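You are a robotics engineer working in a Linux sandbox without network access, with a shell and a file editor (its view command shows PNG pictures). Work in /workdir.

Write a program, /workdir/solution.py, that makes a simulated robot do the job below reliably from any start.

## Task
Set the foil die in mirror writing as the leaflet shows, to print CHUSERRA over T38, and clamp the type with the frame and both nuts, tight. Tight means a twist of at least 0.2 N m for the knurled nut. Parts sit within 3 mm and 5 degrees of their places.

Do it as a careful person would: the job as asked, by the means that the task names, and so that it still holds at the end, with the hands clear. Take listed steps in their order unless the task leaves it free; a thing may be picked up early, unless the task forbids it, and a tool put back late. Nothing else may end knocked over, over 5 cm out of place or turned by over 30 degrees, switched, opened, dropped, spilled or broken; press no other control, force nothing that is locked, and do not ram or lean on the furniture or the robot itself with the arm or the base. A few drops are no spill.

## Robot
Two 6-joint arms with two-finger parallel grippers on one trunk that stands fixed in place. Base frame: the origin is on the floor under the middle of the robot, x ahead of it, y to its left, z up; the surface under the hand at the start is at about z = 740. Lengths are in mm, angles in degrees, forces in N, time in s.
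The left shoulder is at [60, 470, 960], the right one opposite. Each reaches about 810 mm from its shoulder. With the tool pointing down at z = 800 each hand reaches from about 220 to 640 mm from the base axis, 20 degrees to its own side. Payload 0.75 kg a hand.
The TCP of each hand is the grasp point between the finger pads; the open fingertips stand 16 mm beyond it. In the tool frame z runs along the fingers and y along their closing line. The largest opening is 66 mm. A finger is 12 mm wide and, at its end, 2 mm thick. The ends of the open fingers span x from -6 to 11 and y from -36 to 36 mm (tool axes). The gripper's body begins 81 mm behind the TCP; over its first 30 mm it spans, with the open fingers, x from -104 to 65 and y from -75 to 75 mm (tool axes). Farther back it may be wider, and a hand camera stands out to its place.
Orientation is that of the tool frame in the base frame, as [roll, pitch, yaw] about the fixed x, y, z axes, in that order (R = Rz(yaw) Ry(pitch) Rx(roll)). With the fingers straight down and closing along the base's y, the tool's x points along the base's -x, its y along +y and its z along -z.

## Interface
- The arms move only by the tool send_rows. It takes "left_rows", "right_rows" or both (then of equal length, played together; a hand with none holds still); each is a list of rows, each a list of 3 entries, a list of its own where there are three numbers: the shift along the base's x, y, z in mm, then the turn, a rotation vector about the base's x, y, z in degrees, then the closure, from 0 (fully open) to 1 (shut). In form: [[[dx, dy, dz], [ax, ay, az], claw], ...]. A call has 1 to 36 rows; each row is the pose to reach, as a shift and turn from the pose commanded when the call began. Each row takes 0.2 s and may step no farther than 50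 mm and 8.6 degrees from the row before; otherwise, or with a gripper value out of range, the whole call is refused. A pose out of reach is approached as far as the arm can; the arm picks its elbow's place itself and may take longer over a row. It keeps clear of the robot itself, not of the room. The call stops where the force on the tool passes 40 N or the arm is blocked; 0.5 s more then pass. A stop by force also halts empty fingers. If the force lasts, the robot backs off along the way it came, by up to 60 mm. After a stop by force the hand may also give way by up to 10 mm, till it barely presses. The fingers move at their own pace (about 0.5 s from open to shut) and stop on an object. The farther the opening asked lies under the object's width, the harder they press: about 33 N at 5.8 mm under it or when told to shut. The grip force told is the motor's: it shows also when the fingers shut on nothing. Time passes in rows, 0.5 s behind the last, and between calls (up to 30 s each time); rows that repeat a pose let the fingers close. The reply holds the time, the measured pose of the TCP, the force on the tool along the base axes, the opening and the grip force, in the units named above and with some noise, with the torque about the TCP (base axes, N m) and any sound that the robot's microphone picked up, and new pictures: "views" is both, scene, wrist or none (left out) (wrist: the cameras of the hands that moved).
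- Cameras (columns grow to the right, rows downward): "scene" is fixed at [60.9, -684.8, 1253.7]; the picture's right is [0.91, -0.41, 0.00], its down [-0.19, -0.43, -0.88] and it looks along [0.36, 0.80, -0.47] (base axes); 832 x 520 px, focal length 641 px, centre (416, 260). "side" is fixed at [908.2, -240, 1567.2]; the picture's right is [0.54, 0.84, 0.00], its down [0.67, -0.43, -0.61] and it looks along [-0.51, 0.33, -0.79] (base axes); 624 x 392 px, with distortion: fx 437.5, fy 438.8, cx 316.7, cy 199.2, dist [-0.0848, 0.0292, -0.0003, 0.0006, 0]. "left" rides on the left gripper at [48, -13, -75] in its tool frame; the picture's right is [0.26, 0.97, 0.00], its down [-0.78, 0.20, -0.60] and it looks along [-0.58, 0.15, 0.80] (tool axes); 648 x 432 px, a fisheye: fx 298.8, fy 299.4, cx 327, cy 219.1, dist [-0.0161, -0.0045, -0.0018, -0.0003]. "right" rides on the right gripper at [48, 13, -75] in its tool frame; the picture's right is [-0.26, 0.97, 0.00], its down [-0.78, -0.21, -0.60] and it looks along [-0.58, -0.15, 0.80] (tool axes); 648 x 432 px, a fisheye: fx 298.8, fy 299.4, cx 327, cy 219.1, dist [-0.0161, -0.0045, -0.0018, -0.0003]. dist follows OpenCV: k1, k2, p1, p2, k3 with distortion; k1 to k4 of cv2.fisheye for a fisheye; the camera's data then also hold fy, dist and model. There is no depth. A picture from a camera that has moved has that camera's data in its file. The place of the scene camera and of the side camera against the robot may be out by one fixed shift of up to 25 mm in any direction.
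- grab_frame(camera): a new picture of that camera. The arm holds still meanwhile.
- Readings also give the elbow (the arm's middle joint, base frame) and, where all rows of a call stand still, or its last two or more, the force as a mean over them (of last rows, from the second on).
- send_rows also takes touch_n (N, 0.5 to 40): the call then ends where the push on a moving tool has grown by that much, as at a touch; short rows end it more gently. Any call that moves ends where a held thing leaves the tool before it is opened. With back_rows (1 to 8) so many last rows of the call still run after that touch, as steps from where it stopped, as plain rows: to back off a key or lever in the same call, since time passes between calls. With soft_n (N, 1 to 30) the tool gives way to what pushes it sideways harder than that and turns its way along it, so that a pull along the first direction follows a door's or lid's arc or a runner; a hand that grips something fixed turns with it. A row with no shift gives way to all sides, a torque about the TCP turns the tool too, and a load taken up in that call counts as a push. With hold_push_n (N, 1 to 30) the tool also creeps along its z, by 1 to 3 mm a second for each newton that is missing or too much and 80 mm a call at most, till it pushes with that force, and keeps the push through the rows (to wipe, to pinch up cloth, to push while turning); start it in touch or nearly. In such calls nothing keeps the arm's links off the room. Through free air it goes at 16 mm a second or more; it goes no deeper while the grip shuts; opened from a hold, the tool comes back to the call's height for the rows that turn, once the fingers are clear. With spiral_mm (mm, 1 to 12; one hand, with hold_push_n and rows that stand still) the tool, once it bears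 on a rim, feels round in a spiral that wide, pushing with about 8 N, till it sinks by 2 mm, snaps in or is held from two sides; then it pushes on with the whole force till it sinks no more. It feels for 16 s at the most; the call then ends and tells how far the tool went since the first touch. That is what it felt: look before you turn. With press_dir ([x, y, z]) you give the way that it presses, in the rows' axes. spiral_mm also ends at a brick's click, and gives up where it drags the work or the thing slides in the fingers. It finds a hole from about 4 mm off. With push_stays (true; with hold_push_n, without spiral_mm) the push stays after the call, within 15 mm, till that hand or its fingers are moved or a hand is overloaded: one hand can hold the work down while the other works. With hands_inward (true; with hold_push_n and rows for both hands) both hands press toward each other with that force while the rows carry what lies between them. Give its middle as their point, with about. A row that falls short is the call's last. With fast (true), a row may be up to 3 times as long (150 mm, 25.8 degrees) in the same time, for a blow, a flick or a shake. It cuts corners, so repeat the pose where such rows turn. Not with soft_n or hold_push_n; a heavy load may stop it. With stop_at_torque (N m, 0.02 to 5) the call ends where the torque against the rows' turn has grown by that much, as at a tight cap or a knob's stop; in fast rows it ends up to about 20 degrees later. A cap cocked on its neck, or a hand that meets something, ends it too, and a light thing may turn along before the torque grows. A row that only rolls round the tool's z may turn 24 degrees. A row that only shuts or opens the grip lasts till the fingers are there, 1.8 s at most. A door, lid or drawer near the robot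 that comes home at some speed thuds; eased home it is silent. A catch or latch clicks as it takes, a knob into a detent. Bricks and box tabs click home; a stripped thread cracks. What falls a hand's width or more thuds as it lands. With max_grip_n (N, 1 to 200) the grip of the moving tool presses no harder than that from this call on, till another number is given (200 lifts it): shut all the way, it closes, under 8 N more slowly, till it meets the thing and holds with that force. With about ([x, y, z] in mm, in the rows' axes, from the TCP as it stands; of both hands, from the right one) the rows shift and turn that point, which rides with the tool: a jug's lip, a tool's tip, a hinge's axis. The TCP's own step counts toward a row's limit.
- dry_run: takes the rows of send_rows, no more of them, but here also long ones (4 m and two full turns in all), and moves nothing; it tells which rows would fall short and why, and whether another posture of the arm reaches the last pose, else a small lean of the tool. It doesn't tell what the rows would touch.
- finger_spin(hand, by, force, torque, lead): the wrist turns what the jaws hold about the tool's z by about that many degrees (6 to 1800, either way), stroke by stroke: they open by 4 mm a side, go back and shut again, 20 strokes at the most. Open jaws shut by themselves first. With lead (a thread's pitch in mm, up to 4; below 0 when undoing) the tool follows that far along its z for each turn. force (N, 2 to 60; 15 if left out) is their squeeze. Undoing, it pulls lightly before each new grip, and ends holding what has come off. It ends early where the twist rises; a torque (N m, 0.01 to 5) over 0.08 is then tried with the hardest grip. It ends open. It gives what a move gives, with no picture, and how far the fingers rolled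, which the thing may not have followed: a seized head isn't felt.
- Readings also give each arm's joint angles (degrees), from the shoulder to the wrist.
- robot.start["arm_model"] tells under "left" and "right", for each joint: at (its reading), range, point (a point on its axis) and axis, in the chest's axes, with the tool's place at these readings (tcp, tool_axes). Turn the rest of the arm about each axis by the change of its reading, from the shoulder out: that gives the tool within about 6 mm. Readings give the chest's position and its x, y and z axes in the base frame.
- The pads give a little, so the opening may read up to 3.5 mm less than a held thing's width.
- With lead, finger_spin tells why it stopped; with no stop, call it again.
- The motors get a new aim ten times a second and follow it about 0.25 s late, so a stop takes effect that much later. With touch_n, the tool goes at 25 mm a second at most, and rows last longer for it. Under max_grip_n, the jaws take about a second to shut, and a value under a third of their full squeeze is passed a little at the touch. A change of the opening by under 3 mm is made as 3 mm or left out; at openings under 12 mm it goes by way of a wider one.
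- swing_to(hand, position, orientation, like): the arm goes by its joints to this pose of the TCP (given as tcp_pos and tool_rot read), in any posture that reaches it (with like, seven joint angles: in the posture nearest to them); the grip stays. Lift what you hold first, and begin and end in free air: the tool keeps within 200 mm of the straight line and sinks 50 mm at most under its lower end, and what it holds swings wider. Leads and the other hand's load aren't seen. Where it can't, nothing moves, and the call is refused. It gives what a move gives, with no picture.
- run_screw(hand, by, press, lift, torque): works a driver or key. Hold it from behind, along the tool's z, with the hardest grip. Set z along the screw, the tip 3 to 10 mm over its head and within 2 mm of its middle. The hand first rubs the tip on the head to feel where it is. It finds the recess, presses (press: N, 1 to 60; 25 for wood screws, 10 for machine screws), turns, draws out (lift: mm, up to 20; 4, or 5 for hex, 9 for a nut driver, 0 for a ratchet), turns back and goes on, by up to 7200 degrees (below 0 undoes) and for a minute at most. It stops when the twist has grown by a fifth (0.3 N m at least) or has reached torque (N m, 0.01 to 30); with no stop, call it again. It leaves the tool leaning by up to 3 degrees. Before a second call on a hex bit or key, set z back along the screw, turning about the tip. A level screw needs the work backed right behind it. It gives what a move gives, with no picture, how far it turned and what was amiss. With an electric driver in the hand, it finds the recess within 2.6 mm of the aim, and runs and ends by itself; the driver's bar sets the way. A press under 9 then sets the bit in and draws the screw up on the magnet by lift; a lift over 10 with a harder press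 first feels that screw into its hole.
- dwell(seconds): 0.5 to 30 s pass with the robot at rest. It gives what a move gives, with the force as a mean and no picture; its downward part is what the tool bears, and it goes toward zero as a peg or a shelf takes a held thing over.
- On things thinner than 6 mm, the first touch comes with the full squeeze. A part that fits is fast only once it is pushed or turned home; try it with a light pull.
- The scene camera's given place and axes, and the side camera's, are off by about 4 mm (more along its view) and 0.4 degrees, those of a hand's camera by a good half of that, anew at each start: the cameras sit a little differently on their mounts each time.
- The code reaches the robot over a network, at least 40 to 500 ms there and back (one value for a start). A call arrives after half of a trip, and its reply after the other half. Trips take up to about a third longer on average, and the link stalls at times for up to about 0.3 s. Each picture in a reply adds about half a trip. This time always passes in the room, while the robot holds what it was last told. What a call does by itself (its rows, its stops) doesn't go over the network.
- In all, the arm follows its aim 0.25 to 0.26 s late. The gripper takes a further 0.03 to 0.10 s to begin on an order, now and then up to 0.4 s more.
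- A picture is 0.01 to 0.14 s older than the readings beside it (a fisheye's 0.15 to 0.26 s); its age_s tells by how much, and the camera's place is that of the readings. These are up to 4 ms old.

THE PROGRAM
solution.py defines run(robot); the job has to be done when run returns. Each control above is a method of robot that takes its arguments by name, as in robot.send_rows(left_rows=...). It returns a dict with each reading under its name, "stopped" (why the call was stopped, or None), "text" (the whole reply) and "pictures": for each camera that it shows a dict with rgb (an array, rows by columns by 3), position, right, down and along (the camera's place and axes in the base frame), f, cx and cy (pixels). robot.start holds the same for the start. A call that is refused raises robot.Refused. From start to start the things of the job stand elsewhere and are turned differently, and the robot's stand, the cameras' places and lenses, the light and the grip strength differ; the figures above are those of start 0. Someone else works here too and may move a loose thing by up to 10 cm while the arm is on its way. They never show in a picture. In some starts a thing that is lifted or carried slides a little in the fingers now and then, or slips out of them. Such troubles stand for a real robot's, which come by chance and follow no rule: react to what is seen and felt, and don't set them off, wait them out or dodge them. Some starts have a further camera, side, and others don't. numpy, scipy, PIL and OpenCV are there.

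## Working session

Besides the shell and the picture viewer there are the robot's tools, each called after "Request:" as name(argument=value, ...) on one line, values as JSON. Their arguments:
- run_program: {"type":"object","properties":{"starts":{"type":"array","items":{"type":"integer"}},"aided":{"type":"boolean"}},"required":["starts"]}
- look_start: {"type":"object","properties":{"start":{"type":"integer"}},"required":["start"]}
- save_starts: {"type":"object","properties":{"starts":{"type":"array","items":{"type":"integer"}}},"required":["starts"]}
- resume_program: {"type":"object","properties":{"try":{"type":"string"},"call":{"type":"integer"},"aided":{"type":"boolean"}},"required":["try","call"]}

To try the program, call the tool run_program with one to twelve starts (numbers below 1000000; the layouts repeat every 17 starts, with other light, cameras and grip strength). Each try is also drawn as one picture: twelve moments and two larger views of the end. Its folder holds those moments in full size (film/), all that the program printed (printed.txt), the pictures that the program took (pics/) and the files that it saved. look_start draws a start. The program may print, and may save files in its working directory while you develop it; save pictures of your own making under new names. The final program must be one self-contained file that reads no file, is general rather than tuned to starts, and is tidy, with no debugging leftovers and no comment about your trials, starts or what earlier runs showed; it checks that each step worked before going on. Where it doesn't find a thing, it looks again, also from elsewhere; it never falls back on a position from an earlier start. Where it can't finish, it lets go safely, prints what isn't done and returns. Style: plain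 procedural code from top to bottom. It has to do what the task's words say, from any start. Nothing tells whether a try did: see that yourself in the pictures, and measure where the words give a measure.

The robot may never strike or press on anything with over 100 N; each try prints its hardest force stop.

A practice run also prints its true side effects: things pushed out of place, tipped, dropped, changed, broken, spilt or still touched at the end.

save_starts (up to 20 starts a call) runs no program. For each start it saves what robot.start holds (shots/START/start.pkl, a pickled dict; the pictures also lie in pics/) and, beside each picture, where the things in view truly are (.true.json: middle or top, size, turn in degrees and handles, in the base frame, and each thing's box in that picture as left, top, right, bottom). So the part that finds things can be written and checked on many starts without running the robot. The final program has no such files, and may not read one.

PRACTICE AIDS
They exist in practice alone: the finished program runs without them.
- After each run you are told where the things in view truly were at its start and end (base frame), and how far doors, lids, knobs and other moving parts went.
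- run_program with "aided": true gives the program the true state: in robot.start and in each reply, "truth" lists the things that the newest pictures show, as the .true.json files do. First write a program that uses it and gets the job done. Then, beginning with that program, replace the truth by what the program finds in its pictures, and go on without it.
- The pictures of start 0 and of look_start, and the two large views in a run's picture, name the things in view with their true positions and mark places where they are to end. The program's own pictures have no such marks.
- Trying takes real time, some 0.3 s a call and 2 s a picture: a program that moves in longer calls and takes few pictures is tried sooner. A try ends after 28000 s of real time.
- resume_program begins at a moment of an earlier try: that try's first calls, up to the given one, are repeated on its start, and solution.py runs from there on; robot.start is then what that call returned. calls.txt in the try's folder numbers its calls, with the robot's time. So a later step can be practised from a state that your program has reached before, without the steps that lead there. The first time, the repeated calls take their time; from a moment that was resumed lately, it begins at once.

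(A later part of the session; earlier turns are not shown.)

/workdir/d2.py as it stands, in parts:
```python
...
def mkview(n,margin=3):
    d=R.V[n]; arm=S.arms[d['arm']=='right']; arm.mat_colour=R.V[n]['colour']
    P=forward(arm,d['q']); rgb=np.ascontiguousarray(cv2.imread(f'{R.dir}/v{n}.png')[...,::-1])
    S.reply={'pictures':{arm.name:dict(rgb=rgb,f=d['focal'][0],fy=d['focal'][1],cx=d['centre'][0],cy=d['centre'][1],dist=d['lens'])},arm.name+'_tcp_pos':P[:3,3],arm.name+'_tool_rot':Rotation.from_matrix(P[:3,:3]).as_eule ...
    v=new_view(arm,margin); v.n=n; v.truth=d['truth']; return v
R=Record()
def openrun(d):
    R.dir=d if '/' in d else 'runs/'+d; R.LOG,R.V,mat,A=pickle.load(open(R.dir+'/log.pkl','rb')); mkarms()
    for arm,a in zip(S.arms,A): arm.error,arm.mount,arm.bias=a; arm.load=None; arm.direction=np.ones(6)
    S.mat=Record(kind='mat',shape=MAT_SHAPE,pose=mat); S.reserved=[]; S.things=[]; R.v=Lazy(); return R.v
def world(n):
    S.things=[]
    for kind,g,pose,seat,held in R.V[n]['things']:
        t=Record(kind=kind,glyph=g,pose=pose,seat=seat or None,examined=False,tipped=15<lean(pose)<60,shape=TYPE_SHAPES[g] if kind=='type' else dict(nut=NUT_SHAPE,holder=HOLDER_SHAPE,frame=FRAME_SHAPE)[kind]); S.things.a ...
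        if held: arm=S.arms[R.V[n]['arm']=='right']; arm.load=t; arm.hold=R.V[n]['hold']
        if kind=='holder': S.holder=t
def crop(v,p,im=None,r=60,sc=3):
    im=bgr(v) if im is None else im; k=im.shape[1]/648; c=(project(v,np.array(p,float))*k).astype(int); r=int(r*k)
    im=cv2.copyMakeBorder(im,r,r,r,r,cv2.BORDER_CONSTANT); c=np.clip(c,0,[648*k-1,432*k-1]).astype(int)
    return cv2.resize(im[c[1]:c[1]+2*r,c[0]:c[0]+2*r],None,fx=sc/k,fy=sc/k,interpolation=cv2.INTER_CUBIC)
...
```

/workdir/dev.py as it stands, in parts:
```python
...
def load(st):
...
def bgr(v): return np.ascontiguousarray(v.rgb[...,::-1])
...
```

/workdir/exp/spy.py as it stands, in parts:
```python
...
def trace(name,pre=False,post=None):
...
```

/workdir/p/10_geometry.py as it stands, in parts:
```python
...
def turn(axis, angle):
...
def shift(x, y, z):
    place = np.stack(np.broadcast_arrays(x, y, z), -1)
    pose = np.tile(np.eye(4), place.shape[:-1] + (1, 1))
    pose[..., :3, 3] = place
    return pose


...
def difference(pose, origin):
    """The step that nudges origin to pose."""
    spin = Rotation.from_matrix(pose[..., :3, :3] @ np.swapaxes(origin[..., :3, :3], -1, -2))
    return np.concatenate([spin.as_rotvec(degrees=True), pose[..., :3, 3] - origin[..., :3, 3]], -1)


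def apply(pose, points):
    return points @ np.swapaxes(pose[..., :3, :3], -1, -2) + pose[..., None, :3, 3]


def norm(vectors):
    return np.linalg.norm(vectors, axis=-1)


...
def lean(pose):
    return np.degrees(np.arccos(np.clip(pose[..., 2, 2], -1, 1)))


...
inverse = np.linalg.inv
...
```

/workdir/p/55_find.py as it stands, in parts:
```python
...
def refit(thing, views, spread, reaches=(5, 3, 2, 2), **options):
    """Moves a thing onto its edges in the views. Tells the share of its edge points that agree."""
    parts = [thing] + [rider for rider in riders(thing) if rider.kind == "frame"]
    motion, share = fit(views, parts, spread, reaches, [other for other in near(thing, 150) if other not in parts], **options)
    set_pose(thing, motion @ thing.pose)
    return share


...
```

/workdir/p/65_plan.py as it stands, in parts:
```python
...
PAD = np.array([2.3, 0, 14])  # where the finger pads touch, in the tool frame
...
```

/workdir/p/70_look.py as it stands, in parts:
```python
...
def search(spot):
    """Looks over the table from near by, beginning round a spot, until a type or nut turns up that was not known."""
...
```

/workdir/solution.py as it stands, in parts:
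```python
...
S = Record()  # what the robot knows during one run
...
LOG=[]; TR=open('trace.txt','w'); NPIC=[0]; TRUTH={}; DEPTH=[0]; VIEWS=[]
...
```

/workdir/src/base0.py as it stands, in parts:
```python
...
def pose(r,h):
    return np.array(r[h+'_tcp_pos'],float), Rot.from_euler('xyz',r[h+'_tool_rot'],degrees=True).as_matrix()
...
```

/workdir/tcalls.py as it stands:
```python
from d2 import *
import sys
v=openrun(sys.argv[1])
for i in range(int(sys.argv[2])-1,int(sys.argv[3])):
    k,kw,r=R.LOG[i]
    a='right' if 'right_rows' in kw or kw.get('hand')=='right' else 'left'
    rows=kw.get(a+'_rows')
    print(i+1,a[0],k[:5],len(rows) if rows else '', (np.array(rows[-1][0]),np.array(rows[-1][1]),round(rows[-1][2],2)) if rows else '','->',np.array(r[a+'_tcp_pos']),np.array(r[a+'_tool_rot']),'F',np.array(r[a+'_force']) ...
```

```bash
cd /workdir; cat > t.py <<'E'
from d2 import *
v=openrun('024_start16')
ims=[bgr(v[n]) for n in (117,118,119,144,145,146)]
cv2.imwrite('v/a.png',np.vstack([np.hstack(ims[:3]),np.hstack(ims[3:])]))
for t in R.V[144]['truth']: print(t['name'],t['centre'],t['yaw'],t['tilt'],t.get('foot_top_z'))
v=openrun('024_start3'); a=[]
for run,n in (('024_start3',82),('024_start8',148),('024_start3',90)):
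    v=openrun(run); world(n+1 if 0 else n); V=v[n]; arm=V.arm
    tool=V.pose@inverse(arm.mount); 
    a.append(crop(V,(tool@shift(0,0,22))[:3,3],r=90,sc=3))
cv2.imwrite('v/b.png',np.hstack(a))
E
python3 t.py
```

```text
type holder [385.0, -117.0, 768.0] -90.0 0 [748.0, 788.0]
letter c type [404.0, -168.0, 775.0] -90.0 0 [761.0, 789.0]
letter h type [403.0, -153.0, 775.0] -90.0 0 [761.0, 789.0]
letter u type [403.0, -138.0, 775.0] -90.0 0 [761.0, 789.0]
letter s type [403.0, -125.0, 775.0] -90.0 0 [761.0, 789.0]
letter e type [403.0, -109.0, 775.0] -90.0 0 [761.0, 789.0]
letter r type [403.0, -95.0, 775.0] -90.0 0 [761.0, 789.0]
letter r type [403.0, -80.0, 775.0] -90.0 0 [761.0, 789.0]
letter a type [403.0, -66.0, 775.0] -90.0 0 [761.0, 789.0]
letter t type [367.0, -130.0, 775.0] -90.0 0 [761.0, 789.0]
figure three type [367.0, -117.0, 775.0] -90.0 0 [761.0, 789.0]
figure eight type [367.0, -105.0, 775.0] -90.0 0 [761.0, 789.0]
clamp frame [424.0, -43.0, 785.0] -107.0 22 [748.0, 823.0]
knurled nut [395.0, -318.0, 753.0] -38.0 0 [748.0, 758.0]
knurled nut [454.0, -266.0, 753.0] -28.0 0 [748.0, 758.0]
type board [390.0, -117.0, 744.0] -90.0 0 [740.0, 748.0]
```

View /workdir/v/a.png

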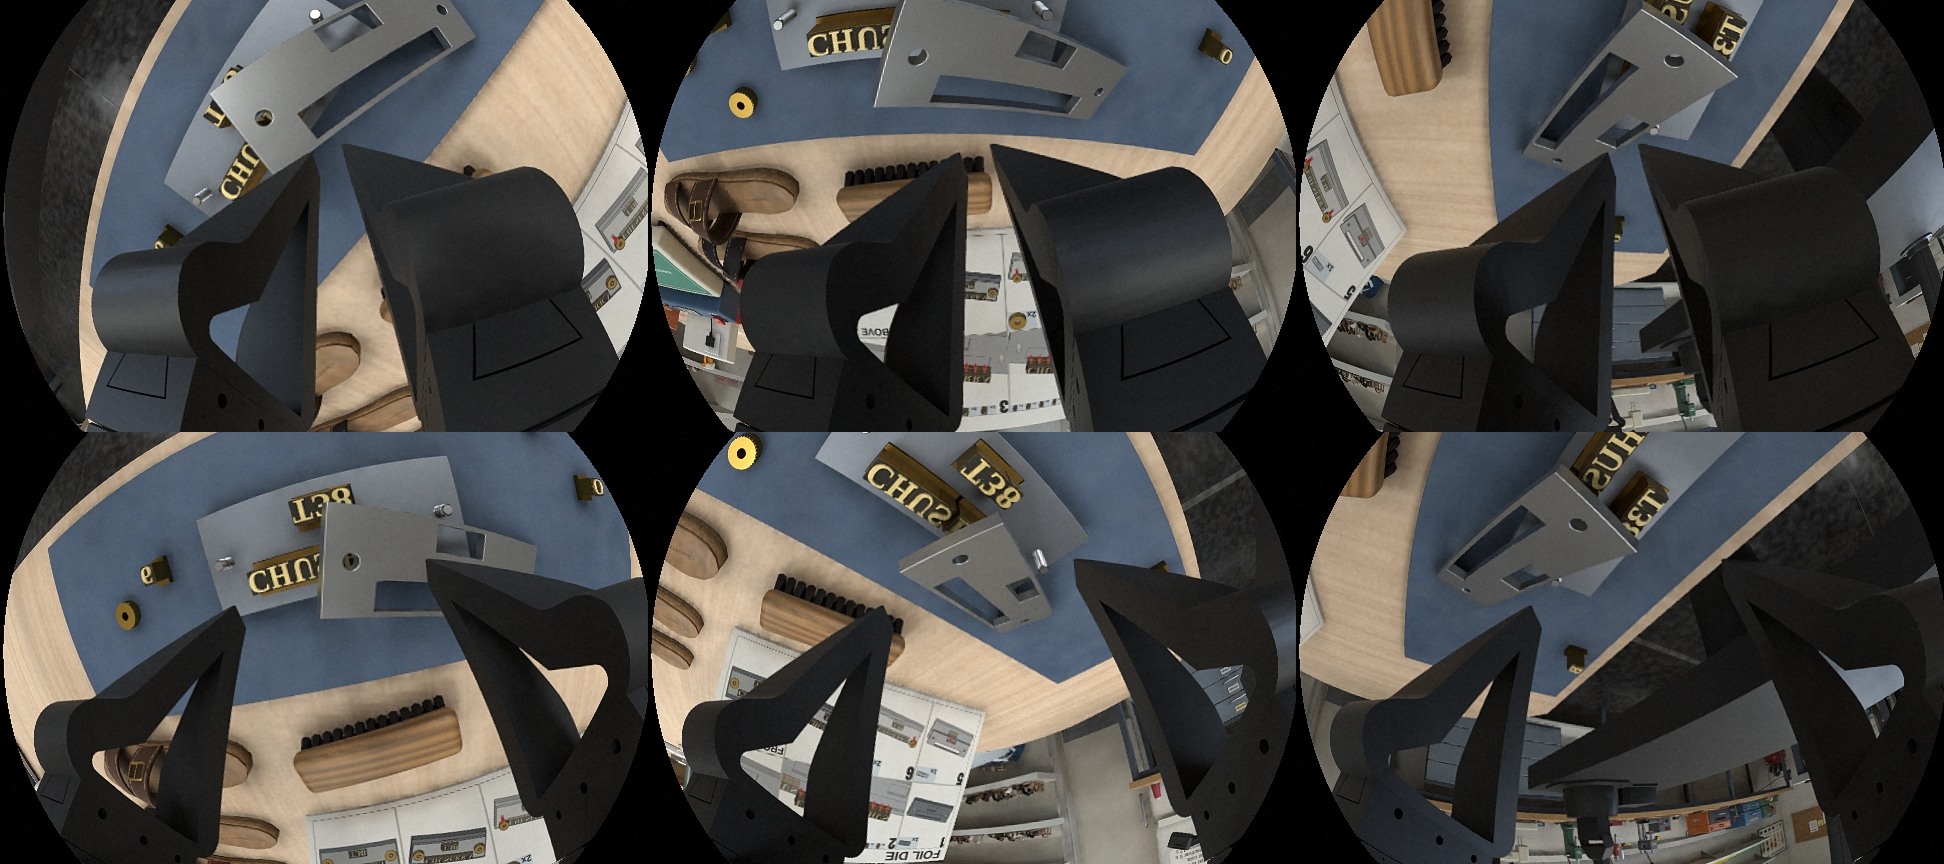

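View /workdir/v/b.png

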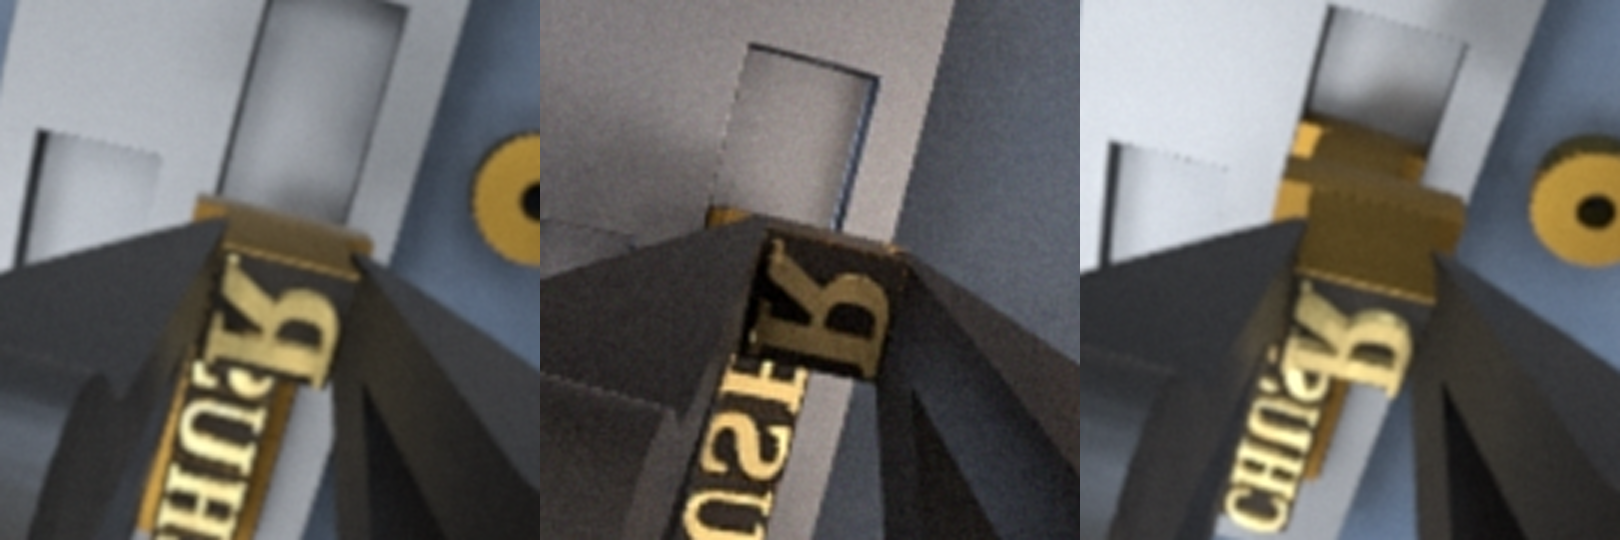

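```bash
cd /workdir
cat > exp/slip.py <<'E'
import numpy as np
GRIP=10
def run(robot):
    r=robot.send_rows(right_rows=[[[0,0,0],[0,0,0],1.0]]*2,max_grip_n=GRIP)
    print(r['clock'],r['right_grip_width'],r['right_finger_force'])
    import pickle
    rows=pickle.load(open('/workdir/v/rows180.pkl','rb'))
    r=robot.send_rows(right_rows=rows,views='both')
    print(r['clock'],r['right_grip_width'],r['right_finger_force'],r['stopped'],r['right_tcp_pos'])
    print([(t['centre'],t['tilt']) for t in r['truth'] if t['name']=='letter r type'])
E
python3 - <<'E'
from d2 import *
v=openrun('024_start0'); pickle.dump(R.LOG[179][1]['right_rows'],open('v/rows180.pkl','wb')); print(S.mat.pose[:3,3])
E
cp exp/slip.py solution.py
```

```text
[442.26  30.61 748.  ]
```

Request:
resume_program(try="024_start0", call=178, aided=true)

```text
start 0: the program ran to its end; ended at 627 s after 2 calls; force stops 0; side effects: none; picture: runs/025_start0/film.png
truly, at the start (base frame, mm): type holder middle [499.0, 26.0, 768.0], turned 73.0 degrees; letter c type middle [402.0, -249.0, 762.0], turned 116.0 degrees; letter h type middle [331.0, 78.0, 762.0], turned -13.0 degrees; letter u type middle [441.0, 178.0, 762.0], turned -141.0 degrees; letter s type middle [329.0, 163.0, 762.0], turned -17.0 degrees; letter e type middle [367.0, 143.0, 762.0], turned 6.0 degrees; letter r type middle [334.0, 36.0, 762.0], turned 66.0 degrees; letter r type middle [360.0, 322.0, 762.0], turned 28.0 degrees; letter a type middle [495.0, -284.0, 762.0], turned 114.0 degrees; letter t type middle [359.0, -199.0, 762.0], turned 12.0 degrees; figure three type middle [364.0, 95.0, 762.0], turned -19.0 degrees; figure eight type middle [375.0, -118.0, 762.0], turned 135.0 degrees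; clamp frame middle [555.0, 270.0, 752.0], turned -177.0 degrees; knurled nut middle [356.0, -53.0, 753.0], turned 12.0 degrees; knurled nut middle [332.0, -286.0, 753.0], turned 110.0 degrees; figure six type middle [422.0, -115.0, 762.0], turned -90.0 degrees
truly, at the end (base frame, mm): type holder middle [451.0, 16.0, 768.0], turned 73.0 degrees; letter c type middle [450.0, 70.0, 775.0], turned 73.0 degrees; letter h type middle [445.0, 56.0, 775.0], turned 73.0 degrees; letter u type middle [440.0, 40.0, 775.0], turned 73.0 degrees; letter s type middle [436.0, 28.0, 775.0], turned 73.0 degrees; letter e type middle [432.0, 15.0, 775.0], turned 73.0 degrees; letter r type middle [331.0, 31.0, 762.0], turned 66.0 degrees; letter r type middle [360.0, 322.0, 762.0], turned 28.0 degrees; letter a type middle [495.0, -284.0, 762.0], turned 114.0 degrees; letter t type middle [359.0, -199.0, 762.0], turned 12.0 degrees; figure three type middle [364.0, 95.0, 762.0], turned -19.0 degrees; figure eight type middle [375.0, -118.0, 762.0], turned 135.0 degrees; clamp frame middle [555.0, 270.0, 752.0], turned -177.0 degrees; knurled nut middle [356.0, -53.0, 753.0], turned 12.0 degrees; knurled nut middle [332.0, -286.0, 753.0], turned 110.0 degrees; type board middle [442.0, 30.0, 744.0], turned -90.0 degrees
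623.4 15.5 9.9
626.3 0.0 23.3 stopped in row 9 (right hand): the held thing left the tool; the commanded pose is now the measured one [334.2, 28.8, 809.7]
[([331.0, 31.0, 762.0], 0), ([360.0, 322.0, 762.0], 0)]
```

```bash
cd /workdir
cat > tload.py <<'E'
from d2 import *
import re,sys
def cases(runs):
    for run in runs:
        L=[l for l in open(f'runs/{run}/trace.txt') if 'see_load ->' in l]
        v=openrun(run)
        for l in L:
            n=int(re.search(r'-> v(\d+)',l)[1]); world(n); V=mkview(n); arm=V.arm
            if not arm.load: continue
            th=arm.load; tool=V.pose@inverse(arm.mount); off=dict(type=14,nut=5,frame=4)[th.kind]
            cen=lambda P:P[:3,3]+P[:3,2]*off
            T=[t for t in V.truth if th.kind in t['name'].split()[-1]]
            if not T: continue
            t=min(T,key=lambda t:norm(cen(tool@arm.hold)-t['centre']))
            yield run,n,V,arm,th,tool,cen,t
            for a in S.arms: a.load=None
if __name__=='__main__':
    out=[]
    for run,n,V,arm,th,tool,cen,t in cases(sys.argv[2:]):
        hold=arm.hold; res=[]
        for x,z,sw in [(0,0,0),(3,0,0),(-3,0,0),(0,-3,0),(0,3,0),(0,6,0),(0,0,12),(0,0,-12)]:
            th.pose=tool@shift(*PAD+[x,0,z])@turn(Y,sw)@shift(*-PAD)@hold
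            s=refit(th,[V],[1,5,1,2,.4,2],(7,5,3,2,2),axes=tool,pivot=apply(tool,PAD[None])[0])
            d=difference(inverse(tool)@th.pose,hold); pad=apply(inverse(tool)@th.pose@inverse(hold),PAD[None])[0]-PAD
            res.append(np.r_[s,d[1],pad[[0,2]],(cen(th.pose)-t['centre'])@tool[:3,:3],lean(th.pose)-t['tilt']])
        out.append(dict(run=run,n=n,kind=th.kind,g=th.glyph,res=np.array(res),prior=(cen(tool@hold)-t['centre'])@tool[:3,:3],dl=lean(tool@hold)-t['tilt'],w=V.opening,hold=hold))
    pickle.dump(out,open(sys.argv[1],'wb'))
E
(python3 tload.py v/ld1.pkl 024_start{0,2,3,7,8,9} & python3 tload.py v/ld2.pkl 024_start{10,12,13,14,15,16}; wait) 2>&1 | tail; cat > t.py <<'E'
import pickle,numpy as np
np.set_printoptions(precision=1,suppress=True,linewidth=170)
O=sum((pickle.load(open(f'v/ld{i}.pkl','rb')) for i in (1,2)),[])
print(len(O))
for k in ('type','nut','frame'):
    P=np.array([np.r_[o['prior'],o['dl']] for o in O if o['kind']==k]); print(k,len(P),'prior err mean',P.mean(0),'sd',P.std(0),'max',np.abs(P).max(0))
    for fav in (.03,.06,.1,.15,9):
        E=np.array([o['res'][np.argmax(o['res'][:,0]+fav*(np.arange(8)==0)),4:] for o in O if o['kind']==k]); print('  fav',fav,E.mean(0),E.std(0),np.abs(E).max(0),(np.abs(E[:,0])>2).sum())
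for o in O:
    r=o['res']; b=np.argmax(r[:,0]+.03*(np.arange(8)==0))
    if abs(r[b,4])>2 or abs(o['prior'][0])>2.5 or abs(o['prior'][2])>3.5: print(o['run'],o['n'],o['kind'],o['g'],o['w'],'prior',o['prior'],round(o['dl']),'| 0:',round(r[0,0],2),r[0,1:],'| b',b,round(r[b,0],2),r[b,1:])
E
python3 t.py
```

```text
241
type 200 prior err mean [ 0.1 -0.1 -0.1 -0.2] sd [1.4 0.8 1.  1.3] max [ 5.   2.7  4.2 13.3]
  fav 0.03 [-0.1 -0.1 -0.6  0.3] [1.4 0.8 1.1 1.9] [ 5.2  2.7  4.  11.6] 28
  fav 0.06 [-0.1 -0.1 -0.6  0.3] [1.4 0.8 1.  1.6] [ 5.2  2.7  4.  11.6] 25
  fav 0.1 [-0.1 -0.1 -0.6  0.3] [1.4 0.8 1.  1.6] [ 5.2  2.7  4.  11.6] 24
  fav 0.15 [-0.1 -0.1 -0.6  0.3] [1.4 0.8 1.  1.7] [ 5.2  2.7  4.1 11.6] 25
  fav 9 [-0.  -0.1 -0.6  0.1] [1.3 0.8 1.  1.5] [ 5.2  2.7  4.1 12.6] 24
nut 28 prior err mean [ 1.  -0.2 -0.1 -0.3] sd [1.7 1.  0.8 0.6] max [4.2 1.9 2.  1.8]
  fav 0.03 [ 0.7 -0.2 -0.9  0.1] [1.4 1.  0.8 0.7] [3.5 2.  2.5 1.9] 6
  fav 0.06 [ 0.7 -0.2 -0.9  0.1] [1.3 1.  0.7 0.8] [3.5 2.  2.5 1.9] 6
  fav 0.1 [ 0.7 -0.2 -0.9  0.1] [1.3 1.  0.7 0.8] [3.5 2.  2.5 2. ] 5
  fav 0.15 [ 0.7 -0.2 -0.9  0.1] [1.3 1.  0.7 0.8] [3.5 2.  2.5 2. ] 5
  fav 9 [ 0.7 -0.2 -0.9  0.1] [1.3 1.  0.7 0.8] [3.5 2.  2.5 2. ] 5
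frame 13 prior err mean [ 0.3 -0.7  0.6 -0.7] sd [1.5 0.6 1.2 0.8] max [3.  1.7 2.8 1.9]
  fav 0.03 [ 0.1 -0.8 -0.  -0.4] [1.4 0.6 0.8 0.5] [3.1 1.9 1.6 1.3] 2
  fav 0.06 [ 0.1 -0.8 -0.  -0.4] [1.4 0.6 0.8 0.5] [3.1 1.9 1.6 1.2] 2
  fav 0.1 [ 0.1 -0.8 -0.  -0.4] [1.4 0.6 0.8 0.5] [3.1 1.9 1.6 1.2] 2
  fav 0.15 [ 0.1 -0.8 -0.  -0.4] [1.4 0.6 0.8 0.5] [3.1 1.9 1.6 1.2] 2
  fav 9 [ 0.1 -0.8 -0.  -0.4] [1.4 0.6 0.8 0.5] [3.1 1.9 1.6 1.2] 2
024_start2 62 type C 15.0 prior [ 2.6 -0.3 -2.2] 0 | 0: 0.89 [-0.2 -0.6 -0.3  2.  -0.3 -2.6 -0.5] | b 3 0.93 [-0.6 -0.4 -0.7  2.1 -0.2 -3.  -0.6]
024_start2 66 type H 14.7 prior [ 2.4 -1.  -2.3] 0 | 0: 0.77 [-1.1  0.3  0.3  2.6 -1.  -1.9  1.2] | b 0 0.77 [-1.1  0.3  0.3  2.6 -1.  -1.9  1.2]
024_start2 90 type H 15.0 prior [ 2.6 -0.5 -1.2] -1 | 0: 0.87 [-0.1 -0.3 -0.8  2.4 -0.7 -2.  -0.7] | b 0 0.87 [-0.1 -0.3 -0.8  2.4 -0.7 -2.  -0.7]
024_start2 94 type U 15.0 prior [ 3.5 -0.7 -1.6] 1 | 0: 0.81 [-4.5  0.2 -1.4  3.2 -0.6 -2.9  1.5] | b 3 0.87 [-1.1 -0.7 -0.8  2.6 -0.6 -2.3  0.4]
024_start2 98 type S 15.0 prior [2.7 1.7 2. ] 0 | 0: 0.83 [-0.   0.1 -1.2  2.7  1.7  0.7  0.4] | b 3 0.89 [-0.3  0.6 -2.2  3.2  1.6 -0.2  0.4]
024_start2 103 type E 15.0 prior [ 3.1  0.4 -2.4] -2 | 0: 0.71 [ 0.4 -0.4 -0.   2.8  0.  -2.4 -0.9] | b 0 0.71 [ 0.4 -0.4 -0.   2.8  0.  -2.4 -0.9]
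024_start2 111 type None 15.0 prior [ 1.5  0.3 -4.2] -2 | 0: 0.85 [-2.5  0.9  0.4  2.3  0.5 -3.7 -4.6] | b 4 0.96 [ 0.2 -0.2  4.6  1.4 -0.3  0.4 -1.9]
024_start2 127 type A 15.0 prior [ 3.3 -0.3 -1.2] -1 | 0: 0.88 [ 0.8 -0.6  0.3  2.8 -0.4 -0.9 -0.6] | b 0 0.88 [ 0.8 -0.6  0.3  2.8 -0.4 -0.9 -0.6]
024_start2 180 frame None 17.8 prior [ 1.8 -1.1  2.8] -1 | 0: 0.91 [-0.3  1.3 -2.5  3.1 -1.2  0.4 -0.3] | b 0 0.91 [-0.3  1.3 -2.5  3.1 -1.2  0.4 -0.3]
024_start2 194 nut None 23.4 prior [ 3.5 -0.9 -1.6] -2 | 0: 0.91 [ 1.3 -0.9 -0.2  2.6 -0.9 -1.9 -0.5] | b 0 0.91 [ 1.3 -0.9 -0.2  2.6 -0.9 -1.9 -0.5]
024_start2 200 nut None 24.5 prior [ 4.2 -1.9 -0.2] 0 | 0: 0.73 [-0.3 -0.7 -1.   3.5 -2.  -1.1  0.5] | b 0 0.73 [-0.3 -0.7 -1.   3.5 -2.  -1.1  0.5]
024_start2 203 nut None 24.8 prior [ 3.   1.1 -0.1] 0 | 0: 0.78 [-0.3  0.2 -0.5  3.2  1.  -0.6  0.7] | b 0 0.78 [-0.3  0.2 -0.5  3.2  1.  -0.6  0.7]
024_start3 78 type E 15.1 prior [-1.4 -0.7  0. ] 0 | 0: 0.57 [ 1.9  0.2  0.5 -0.9 -0.6  0.6  0.7] | b 2 0.79 [-0.1 -0.9 -1.  -2.3 -0.6 -1.  -0. ]
024_start3 82 type R 15.1 prior [-2.4 -0.5  0.1] 0 | 0: 0.81 [-0.2  1.1 -1.3 -1.3 -0.4 -1.2 -0.2] | b 7 0.96 [-12.9  -1.3   0.1  -4.8  -0.4  -0.8   8.1]
024_start3 429 type A 15.1 prior [-5.   0.2  0.8] -13 | 0: 0.57 [  1.4   1.1  -1.2  -3.8   0.4  -0.3 -12.6] | b 6 0.94 [13.9  2.5 -2.2 -1.2  0.4 -0.9 -0.9]
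024_start7 44 type S 15.1 prior [ 0.4 -1.7 -1.5] -3 | 0: 0.66 [-0.6  1.  -0.4  1.4 -2.2 -1.8 -2.9] | b 7 0.85 [-14.2  -1.4   1.3  -2.5  -2.   -1.4   6.2]
024_start7 65 type A 15.1 prior [ 2.8 -1.  -1.1] -1 | 0: 0.81 [-0.8 -1.5 -0.   1.2 -1.  -1.1  0.3] | b 0 0.81 [-0.8 -1.5 -0.   1.2 -1.  -1.1  0.3]
024_start7 69 type T 15.1 prior [-1.8 -0.2  0.2] 0 | 0: 0.69 [ 1.3  0.1 -0.8 -1.6 -0.1 -0.7 -0. ] | b 6 0.75 [ 7.5 -1.  -1.8 -2.2 -0.1 -2.   3.6]
024_start8 148 type R 15.2 prior [-1.5 -0.2 -0.7] 0 | 0: 0.76 [ 0.2  0.2  0.7 -1.3 -0.2  0.   0.2] | b 7 0.82 [-11.2  -1.3   0.3  -3.7  -0.3  -1.1   6.7]
024_start8 189 nut None 24.4 prior [ 3.7 -1.1 -2. ] 0 | 0: 0.85 [ 0.5 -3.4  1.1  0.3 -1.1 -1.  -0.8] | b 0 0.85 [ 0.5 -3.4  1.1  0.3 -1.1 -1.  -0.8]
024_start9 63 type U 13.7 prior [ 2.7  0.4 -0. ] -1 | 0: 0.86 [-0.9 -1.   0.1  1.7  0.5  0.1  0.3] | b 0 0.86 [-0.9 -1.   0.1  1.7  0.5  0.1  0.3]
024_start9 136 type A 14.0 prior [2.5 0.7 0.4] -1 | 0: 0.91 [ 0.1 -1.2 -1.   1.3  0.8 -0.6 -0.7] | b 6 0.94 [ 1.4 -1.2 -0.8  1.3  0.8 -0.4  0.5]
024_start10 35 type C 15.0 prior [ 2.1 -0.5  0.4] 1 | 0: 0.88 [-0.3  0.1 -0.9  2.2 -0.5 -0.5  0.7] | b 3 0.91 [-1.1  0.7 -1.8  2.7 -0.3 -1.4  0.9]
024_start10 40 type H 15.0 prior [-2.8  0.2  1.8] 0 | 0: 0.8 [-1.2  0.  -0.6 -2.9  0.2  1.3 -0. ] | b 0 0.8 [-1.2  0.  -0.6 -2.9  0.2  1.3 -0. ]
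024_start10 44 type U 15.0 prior [-2.   0.9  0.4] -1 | 0: 0.85 [-0.7 -0.4 -0.1 -2.4  0.8  0.3 -0.1] | b 0 0.85 [-0.7 -0.4 -0.1 -2.4  0.8  0.3 -0.1]
024_start10 48 type S 15.0 prior [ 2.8 -0.3  0.1] 0 | 0: 0.89 [-0.  -0.  -0.6  2.8 -0.3 -0.4  0. ] | b 0 0.89 [-0.  -0.  -0.6  2.8 -0.3 -0.4  0. ]
024_start10 53 type E 15.0 prior [ 3.6 -0.4  0.6] -2 | 0: 0.58 [-5.4 -0.4 -1.4  2.5 -0.  -0.6  0.3] | b 2 0.77 [ 1.  -1.5 -2.7  2.2 -0.2 -2.1 -1. ]
024_start10 60 type R 15.0 prior [-2.5  0.2  0.1] 0 | 0: 0.93 [ 0.  -0.  -0.2 -2.5  0.2 -0.1 -0.1] | b 0 0.93 [ 0.  -0.  -0.2 -2.5  0.2 -0.1 -0.1]
024_start10 70 type A 15.0 prior [-3.1  1.2  0.3] 0 | 0: 0.92 [-0.6  0.5 -0.7 -2.6  1.2 -0.4 -0.2] | b 0 0.92 [-0.6  0.5 -0.7 -2.6  1.2 -0.4 -0.2]
024_start10 74 type T 15.0 prior [-2.4  0.4  0.4] 0 | 0: 0.8 [-0.3 -0.1 -0.3 -2.5  0.5  0.   0. ] | b 0 0.8 [-0.3 -0.1 -0.3 -2.5  0.5  0.   0. ]
024_start10 79 type 3 15.0 prior [-1.9  0.1 -1.7] 0 | 0: 0.82 [ 0.2 -0.1  0.3 -2.  -0.  -1.4  0.3] | b 4 0.86 [ 0.5 -0.8  1.7 -2.6  0.  -0.1  0.6]
024_start10 84 type 8 15.0 prior [ 3.9 -1.6 -1.6] -2 | 0: 0.67 [-8.  -0.1 -0.3  2.9 -1.4 -1.6  2.7] | b 2 0.93 [-0.7 -2.  -0.1  1.9 -1.4 -1.7 -1. ]
024_start10 130 frame None 59.5 prior [ 3.  -1.2 -0.8] 0 | 0: 0.94 [-0.2 -0.4 -0.7  2.6 -1.3 -1.4 -0.6] | b 0 0.94 [-0.2 -0.4 -0.7  2.6 -1.3 -1.4 -0.6]
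024_start10 137 nut None 24.5 prior [3.9 0.6 0.3] -1 | 0: 0.69 [ 0.1 -1.3 -1.3  2.6  0.4 -1.  -0.8] | b 0 0.69 [ 0.1 -1.3 -1.3  2.6  0.4 -1.  -0.8]
024_start12 60 type U 15.2 prior [ 2.2 -0.2  0.7] 1 | 0: 0.72 [-1.3 -0.  -0.4  2.  -0.2  0.3  0.8] | b 0 0.72 [-1.3 -0.  -0.4  2.  -0.2  0.3  0.8]
024_start12 68 type S 15.2 prior [-2.3  0.3 -0.1] 2 | 0: 0.72 [ 0.1  0.5 -0.1 -1.8  0.4 -0.2  1.2] | b 7 0.88 [-14.2  -1.4  -0.6  -5.2   0.3  -1.4  11.6]
024_start12 95 type 3 15.2 prior [-3.4 -0.5  0.9] 4 | 0: 0.83 [-4.1  0.6  0.2 -3.5 -0.6  0.7  5. ] | b 0 0.83 [-4.1  0.6  0.2 -3.5 -0.6  0.7  5. ]
024_start12 135 nut None 24.5 prior [ 1.8 -0.3 -0.3] -1 | 0: 0.71 [ 0.   0.5 -0.8  2.4 -0.3 -1.1 -0.8] | b 3 0.77 [ 0.1  0.7 -1.1  2.5 -0.3 -1.4 -0.7]
024_start13 32 type C 15.1 prior [ 1.8 -0.5 -0.7] 0 | 0: 0.82 [-0.6  0.4 -0.3  2.1 -0.4 -1.   0.4] | b 3 0.85 [-1.   0.7 -1.1  2.4 -0.4 -1.7  0.4]
024_start13 54 type S 14.9 prior [ 1.5  0.5 -0.4] 0 | 0: 0.91 [-0.5  0.5 -0.5  2.   0.5 -0.8  0.1] | b 0 0.91 [-0.5  0.5 -0.5  2.   0.5 -0.8  0.1]
024_start13 67 type R 15.1 prior [-2.4 -0.2 -1.1] -1 | 0: 0.72 [ 0.3  0.3  0.2 -2.  -0.5 -0.9 -1. ] | b 7 0.88 [-10.8  -1.5   0.5  -4.9  -0.4  -1.3   5.4]
024_start13 68 type R 15.1 prior [-4.9 -0.2 -0.8] -6 | 0: 0.88 [ 0.5 -0.4  0.8 -5.2 -0.2 -0.  -5.9] | b 0 0.88 [ 0.5 -0.4  0.8 -5.2 -0.2 -0.  -5.9]
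024_start13 127 nut None 23.2 prior [ 2.8 -1.8 -0.9] 0 | 0: 0.67 [-2.4 -1.2 -0.4  1.6 -1.8 -1.2  2. ] | b 3 0.74 [ 0.8 -0.8 -1.4  2.  -1.6 -2.3  1.2]
```

```bash
cd /workdir; sed -i 's/res.append(np.r_\[s,d\[1\]/cnt=len(edge_misses(V,th,near(th,150),2)[0]); res.append(np.r_[s,d[1]/; s/lean(th.pose)-t\[.tilt.\]\])$/lean(th.pose)-t["tilt"],cnt])/' tload.py; (python3 tload.py v/ld1.pkl 024_start{0,2,3,7,8,9} & python3 tload.py v/ld2.pkl 024_start{10,12,13,14,15,16}; wait) 2>&1 | tail; cat > t.py <<'E'
import pickle,numpy as np
np.set_printoptions(precision=2,suppress=True,linewidth=170)
O=sum((pickle.load(open(f'v/ld{i}.pkl','rb')) for i in (1,2)),[])
O=[o for o in O if o['kind']=='type' and not (o['run']=='024_start13' and o['n']==68)]
for base in (0,.3,.5,'s'):
  for fav in (0,.03,.06):
    def sc(r):
        s=r[:,0]+fav*(np.arange(8)==0)
        return s if base=='s' else (s-base)*r[:,8]
    B=[np.argmax(sc(o['res'])) for o in O]
    E=np.array([o['res'][b,4:8] for o,b in zip(O,B)]); print(base,fav,E.mean(0),E.std(0),np.abs(E).max(0),(np.abs(E[:,3])>3.5).sum(),[(o['run'][9:],o['n'],int(b),round(e[3])) for o,b,e in zip(O,B,E) if abs(e[3])>3.5])
for o in O:
    if (o['run'][9:],o['n']) in [('3',82),('7',44),('12',68),('3',429),('12',95)]: print(o['run'],o['n']);print(o['res'][[0,6,7]])
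E
python3 t.py
```

```text
0 0 [-0.01 -0.08 -0.62  0.07] [1.27 0.82 1.2  1.31] [3.2  2.65 3.97 6.78] 6 [('2', 135, 6, 4), ('3', 56, 7, 7), ('3', 59, 0, 5), ('3', 62, 1, -5), ('8', 136, 7, -6), ('9', 143, 7, 4)]
0 0.03 [-0.02 -0.08 -0.57  0.08] [1.25 0.81 1.09 1.25] [3.2  2.65 3.97 6.78] 5 [('2', 135, 6, 4), ('3', 56, 7, 7), ('3', 59, 0, 5), ('3', 62, 1, -5), ('8', 136, 7, -6)]
0 0.06 [-0.03 -0.07 -0.54  0.16] [1.24 0.81 1.07 1.15] [3.21 2.65 3.97 6.78] 4 [('2', 135, 6, 4), ('3', 56, 7, 7), ('3', 59, 0, 5), ('3', 62, 0, 5)]
0.3 0 [-0.04 -0.08 -0.61  0.12] [1.28 0.81 1.2  1.38] [3.2  2.65 3.97 6.78] 9 [('2', 135, 6, 4), ('3', 56, 7, 7), ('3', 59, 0, 5), ('3', 62, 1, -5), ('7', 44, 7, 6), ('7', 69, 6, 4), ('8', 136, 7, -6), ('9', 143, 7, 4), ('14', 73, 1, -4)]
0.3 0.03 [-0.03 -0.07 -0.58  0.07] [1.24 0.81 1.09 1.23] [3.2  2.65 3.97 6.78] 4 [('3', 56, 7, 7), ('3', 59, 0, 5), ('3', 62, 1, -5), ('8', 136, 7, -6)]
0.3 0.06 [-0.03 -0.08 -0.56  0.14] [1.22 0.81 1.08 1.12] [3.21 2.65 3.97 6.78] 3 [('3', 56, 7, 7), ('3', 59, 0, 5), ('3', 62, 0, 5)]
0.5 0 [-0.06 -0.08 -0.62  0.13] [1.29 0.81 1.17 1.42] [4.84 2.65 3.97 8.07] 9 [('3', 59, 0, 5), ('3', 62, 1, -5), ('3', 82, 7, 8), ('7', 44, 7, 6), ('7', 69, 6, 4), ('8', 136, 7, -6), ('9', 143, 7, 4), ('12', 95, 1, 4), ('14', 73, 1, -4)]
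0.5 0.03 [-0.06 -0.08 -0.59  0.12] [1.26 0.81 1.08 1.27] [3.52 2.65 3.97 6.5 ] 7 [('3', 59, 0, 5), ('3', 62, 1, -5), ('7', 44, 7, 6), ('7', 69, 6, 4), ('8', 136, 7, -6), ('9', 143, 7, 4), ('12', 95, 0, 5)]
0.5 0.06 [-0.06 -0.08 -0.56  0.15] [1.23 0.81 1.05 1.1 ] [3.52 2.65 3.97 6.19] 4 [('3', 59, 0, 5), ('3', 62, 0, 5), ('7', 44, 7, 6), ('12', 95, 0, 5)]
s 0 [-0.1  -0.08 -0.7   0.36] [1.4  0.82 1.17 1.97] [ 5.24  2.65  3.97 11.6 ] 14 [('2', 135, 7, 7), ('3', 59, 0, 5), ('3', 62, 1, -5), ('3', 82, 7, 8), ('7', 44, 7, 6), ('7', 69, 6, 4), ('8', 136, 7, -6), ('8', 148, 7, 7), ('9', 143, 7, 4), ('12', 68, 7, 12), ('12', 95, 0, 5), ('13', 44, 7, 11), ('13', 67, 7, 5), ('14', 73, 1, -4)]
s 0.03 [-0.12 -0.08 -0.62  0.36] [1.39 0.81 1.06 1.89] [ 5.24  2.65  3.97 11.6 ] 13 [('3', 59, 0, 5), ('3', 62, 1, -5), ('3', 82, 7, 8), ('7', 44, 7, 6), ('7', 69, 6, 4), ('8', 136, 7, -6), ('8', 148, 7, 7), ('9', 143, 7, 4), ('12', 68, 7, 12), ('12', 95, 0, 5), ('13', 44, 7, 11), ('13', 67, 7, 5), ('14', 73, 1, -4)]
s 0.06 [-0.12 -0.08 -0.59  0.3 ] [1.34 0.81 1.04 1.56] [ 5.24  2.65  3.97 11.6 ] 9 [('3', 59, 0, 5), ('3', 62, 0, 5), ('3', 82, 7, 8), ('7', 44, 7, 6), ('7', 69, 6, 4), ('9', 143, 7, 4), ('12', 68, 7, 12), ('12', 95, 0, 5), ('13', 67, 7, 5)]
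024_start3 82
[[  0.81  -0.23   1.09  -1.31  -1.29  -0.42  -1.25  -0.25  70.  ]
 [  0.69   5.61   1.81  -1.71   0.05  -0.36  -1.29   2.24  77.  ]
 [  0.96 -12.9   -1.26   0.13  -4.84  -0.44  -0.79   8.07  50.  ]]
024_start3 429
[[  0.57   1.44   1.08  -1.17  -3.78   0.35  -0.29 -12.56  77.  ]
 [  0.94  13.9    2.5   -2.18  -1.22   0.36  -0.94  -0.91  82.  ]
 [  0.53 -10.79  -1.6    0.64  -7.49   0.29   0.94  -4.2   66.  ]]
024_start7 44
[[  0.66  -0.58   1.01  -0.36   1.38  -2.18  -1.85  -2.94  68.  ]
 [  0.44   9.39  -0.14   0.57   1.45  -1.78  -0.27   2.11  72.  ]
 [  0.85 -14.16  -1.37   1.33  -2.45  -2.01  -1.38   6.19  47.  ]]
024_start12 68
[[  0.72   0.08   0.47  -0.14  -1.82   0.4   -0.23   1.22  72.  ]
 [  0.64   8.15   0.6   -0.16  -0.75   0.15  -0.02   5.91  78.  ]
 [  0.88 -14.19  -1.39  -0.56  -5.24   0.3   -1.38  11.6   49.  ]]
024_start12 95
[[  0.83  -4.11   0.56   0.18  -3.52  -0.57   0.71   4.98  46.  ]
 [  0.65   4.38   0.74   0.64  -1.88  -0.62   1.91   4.93  62.  ]
 [  0.75 -12.15   0.27   0.11  -5.1   -0.6   -0.26  11.51  44.  ]]
```

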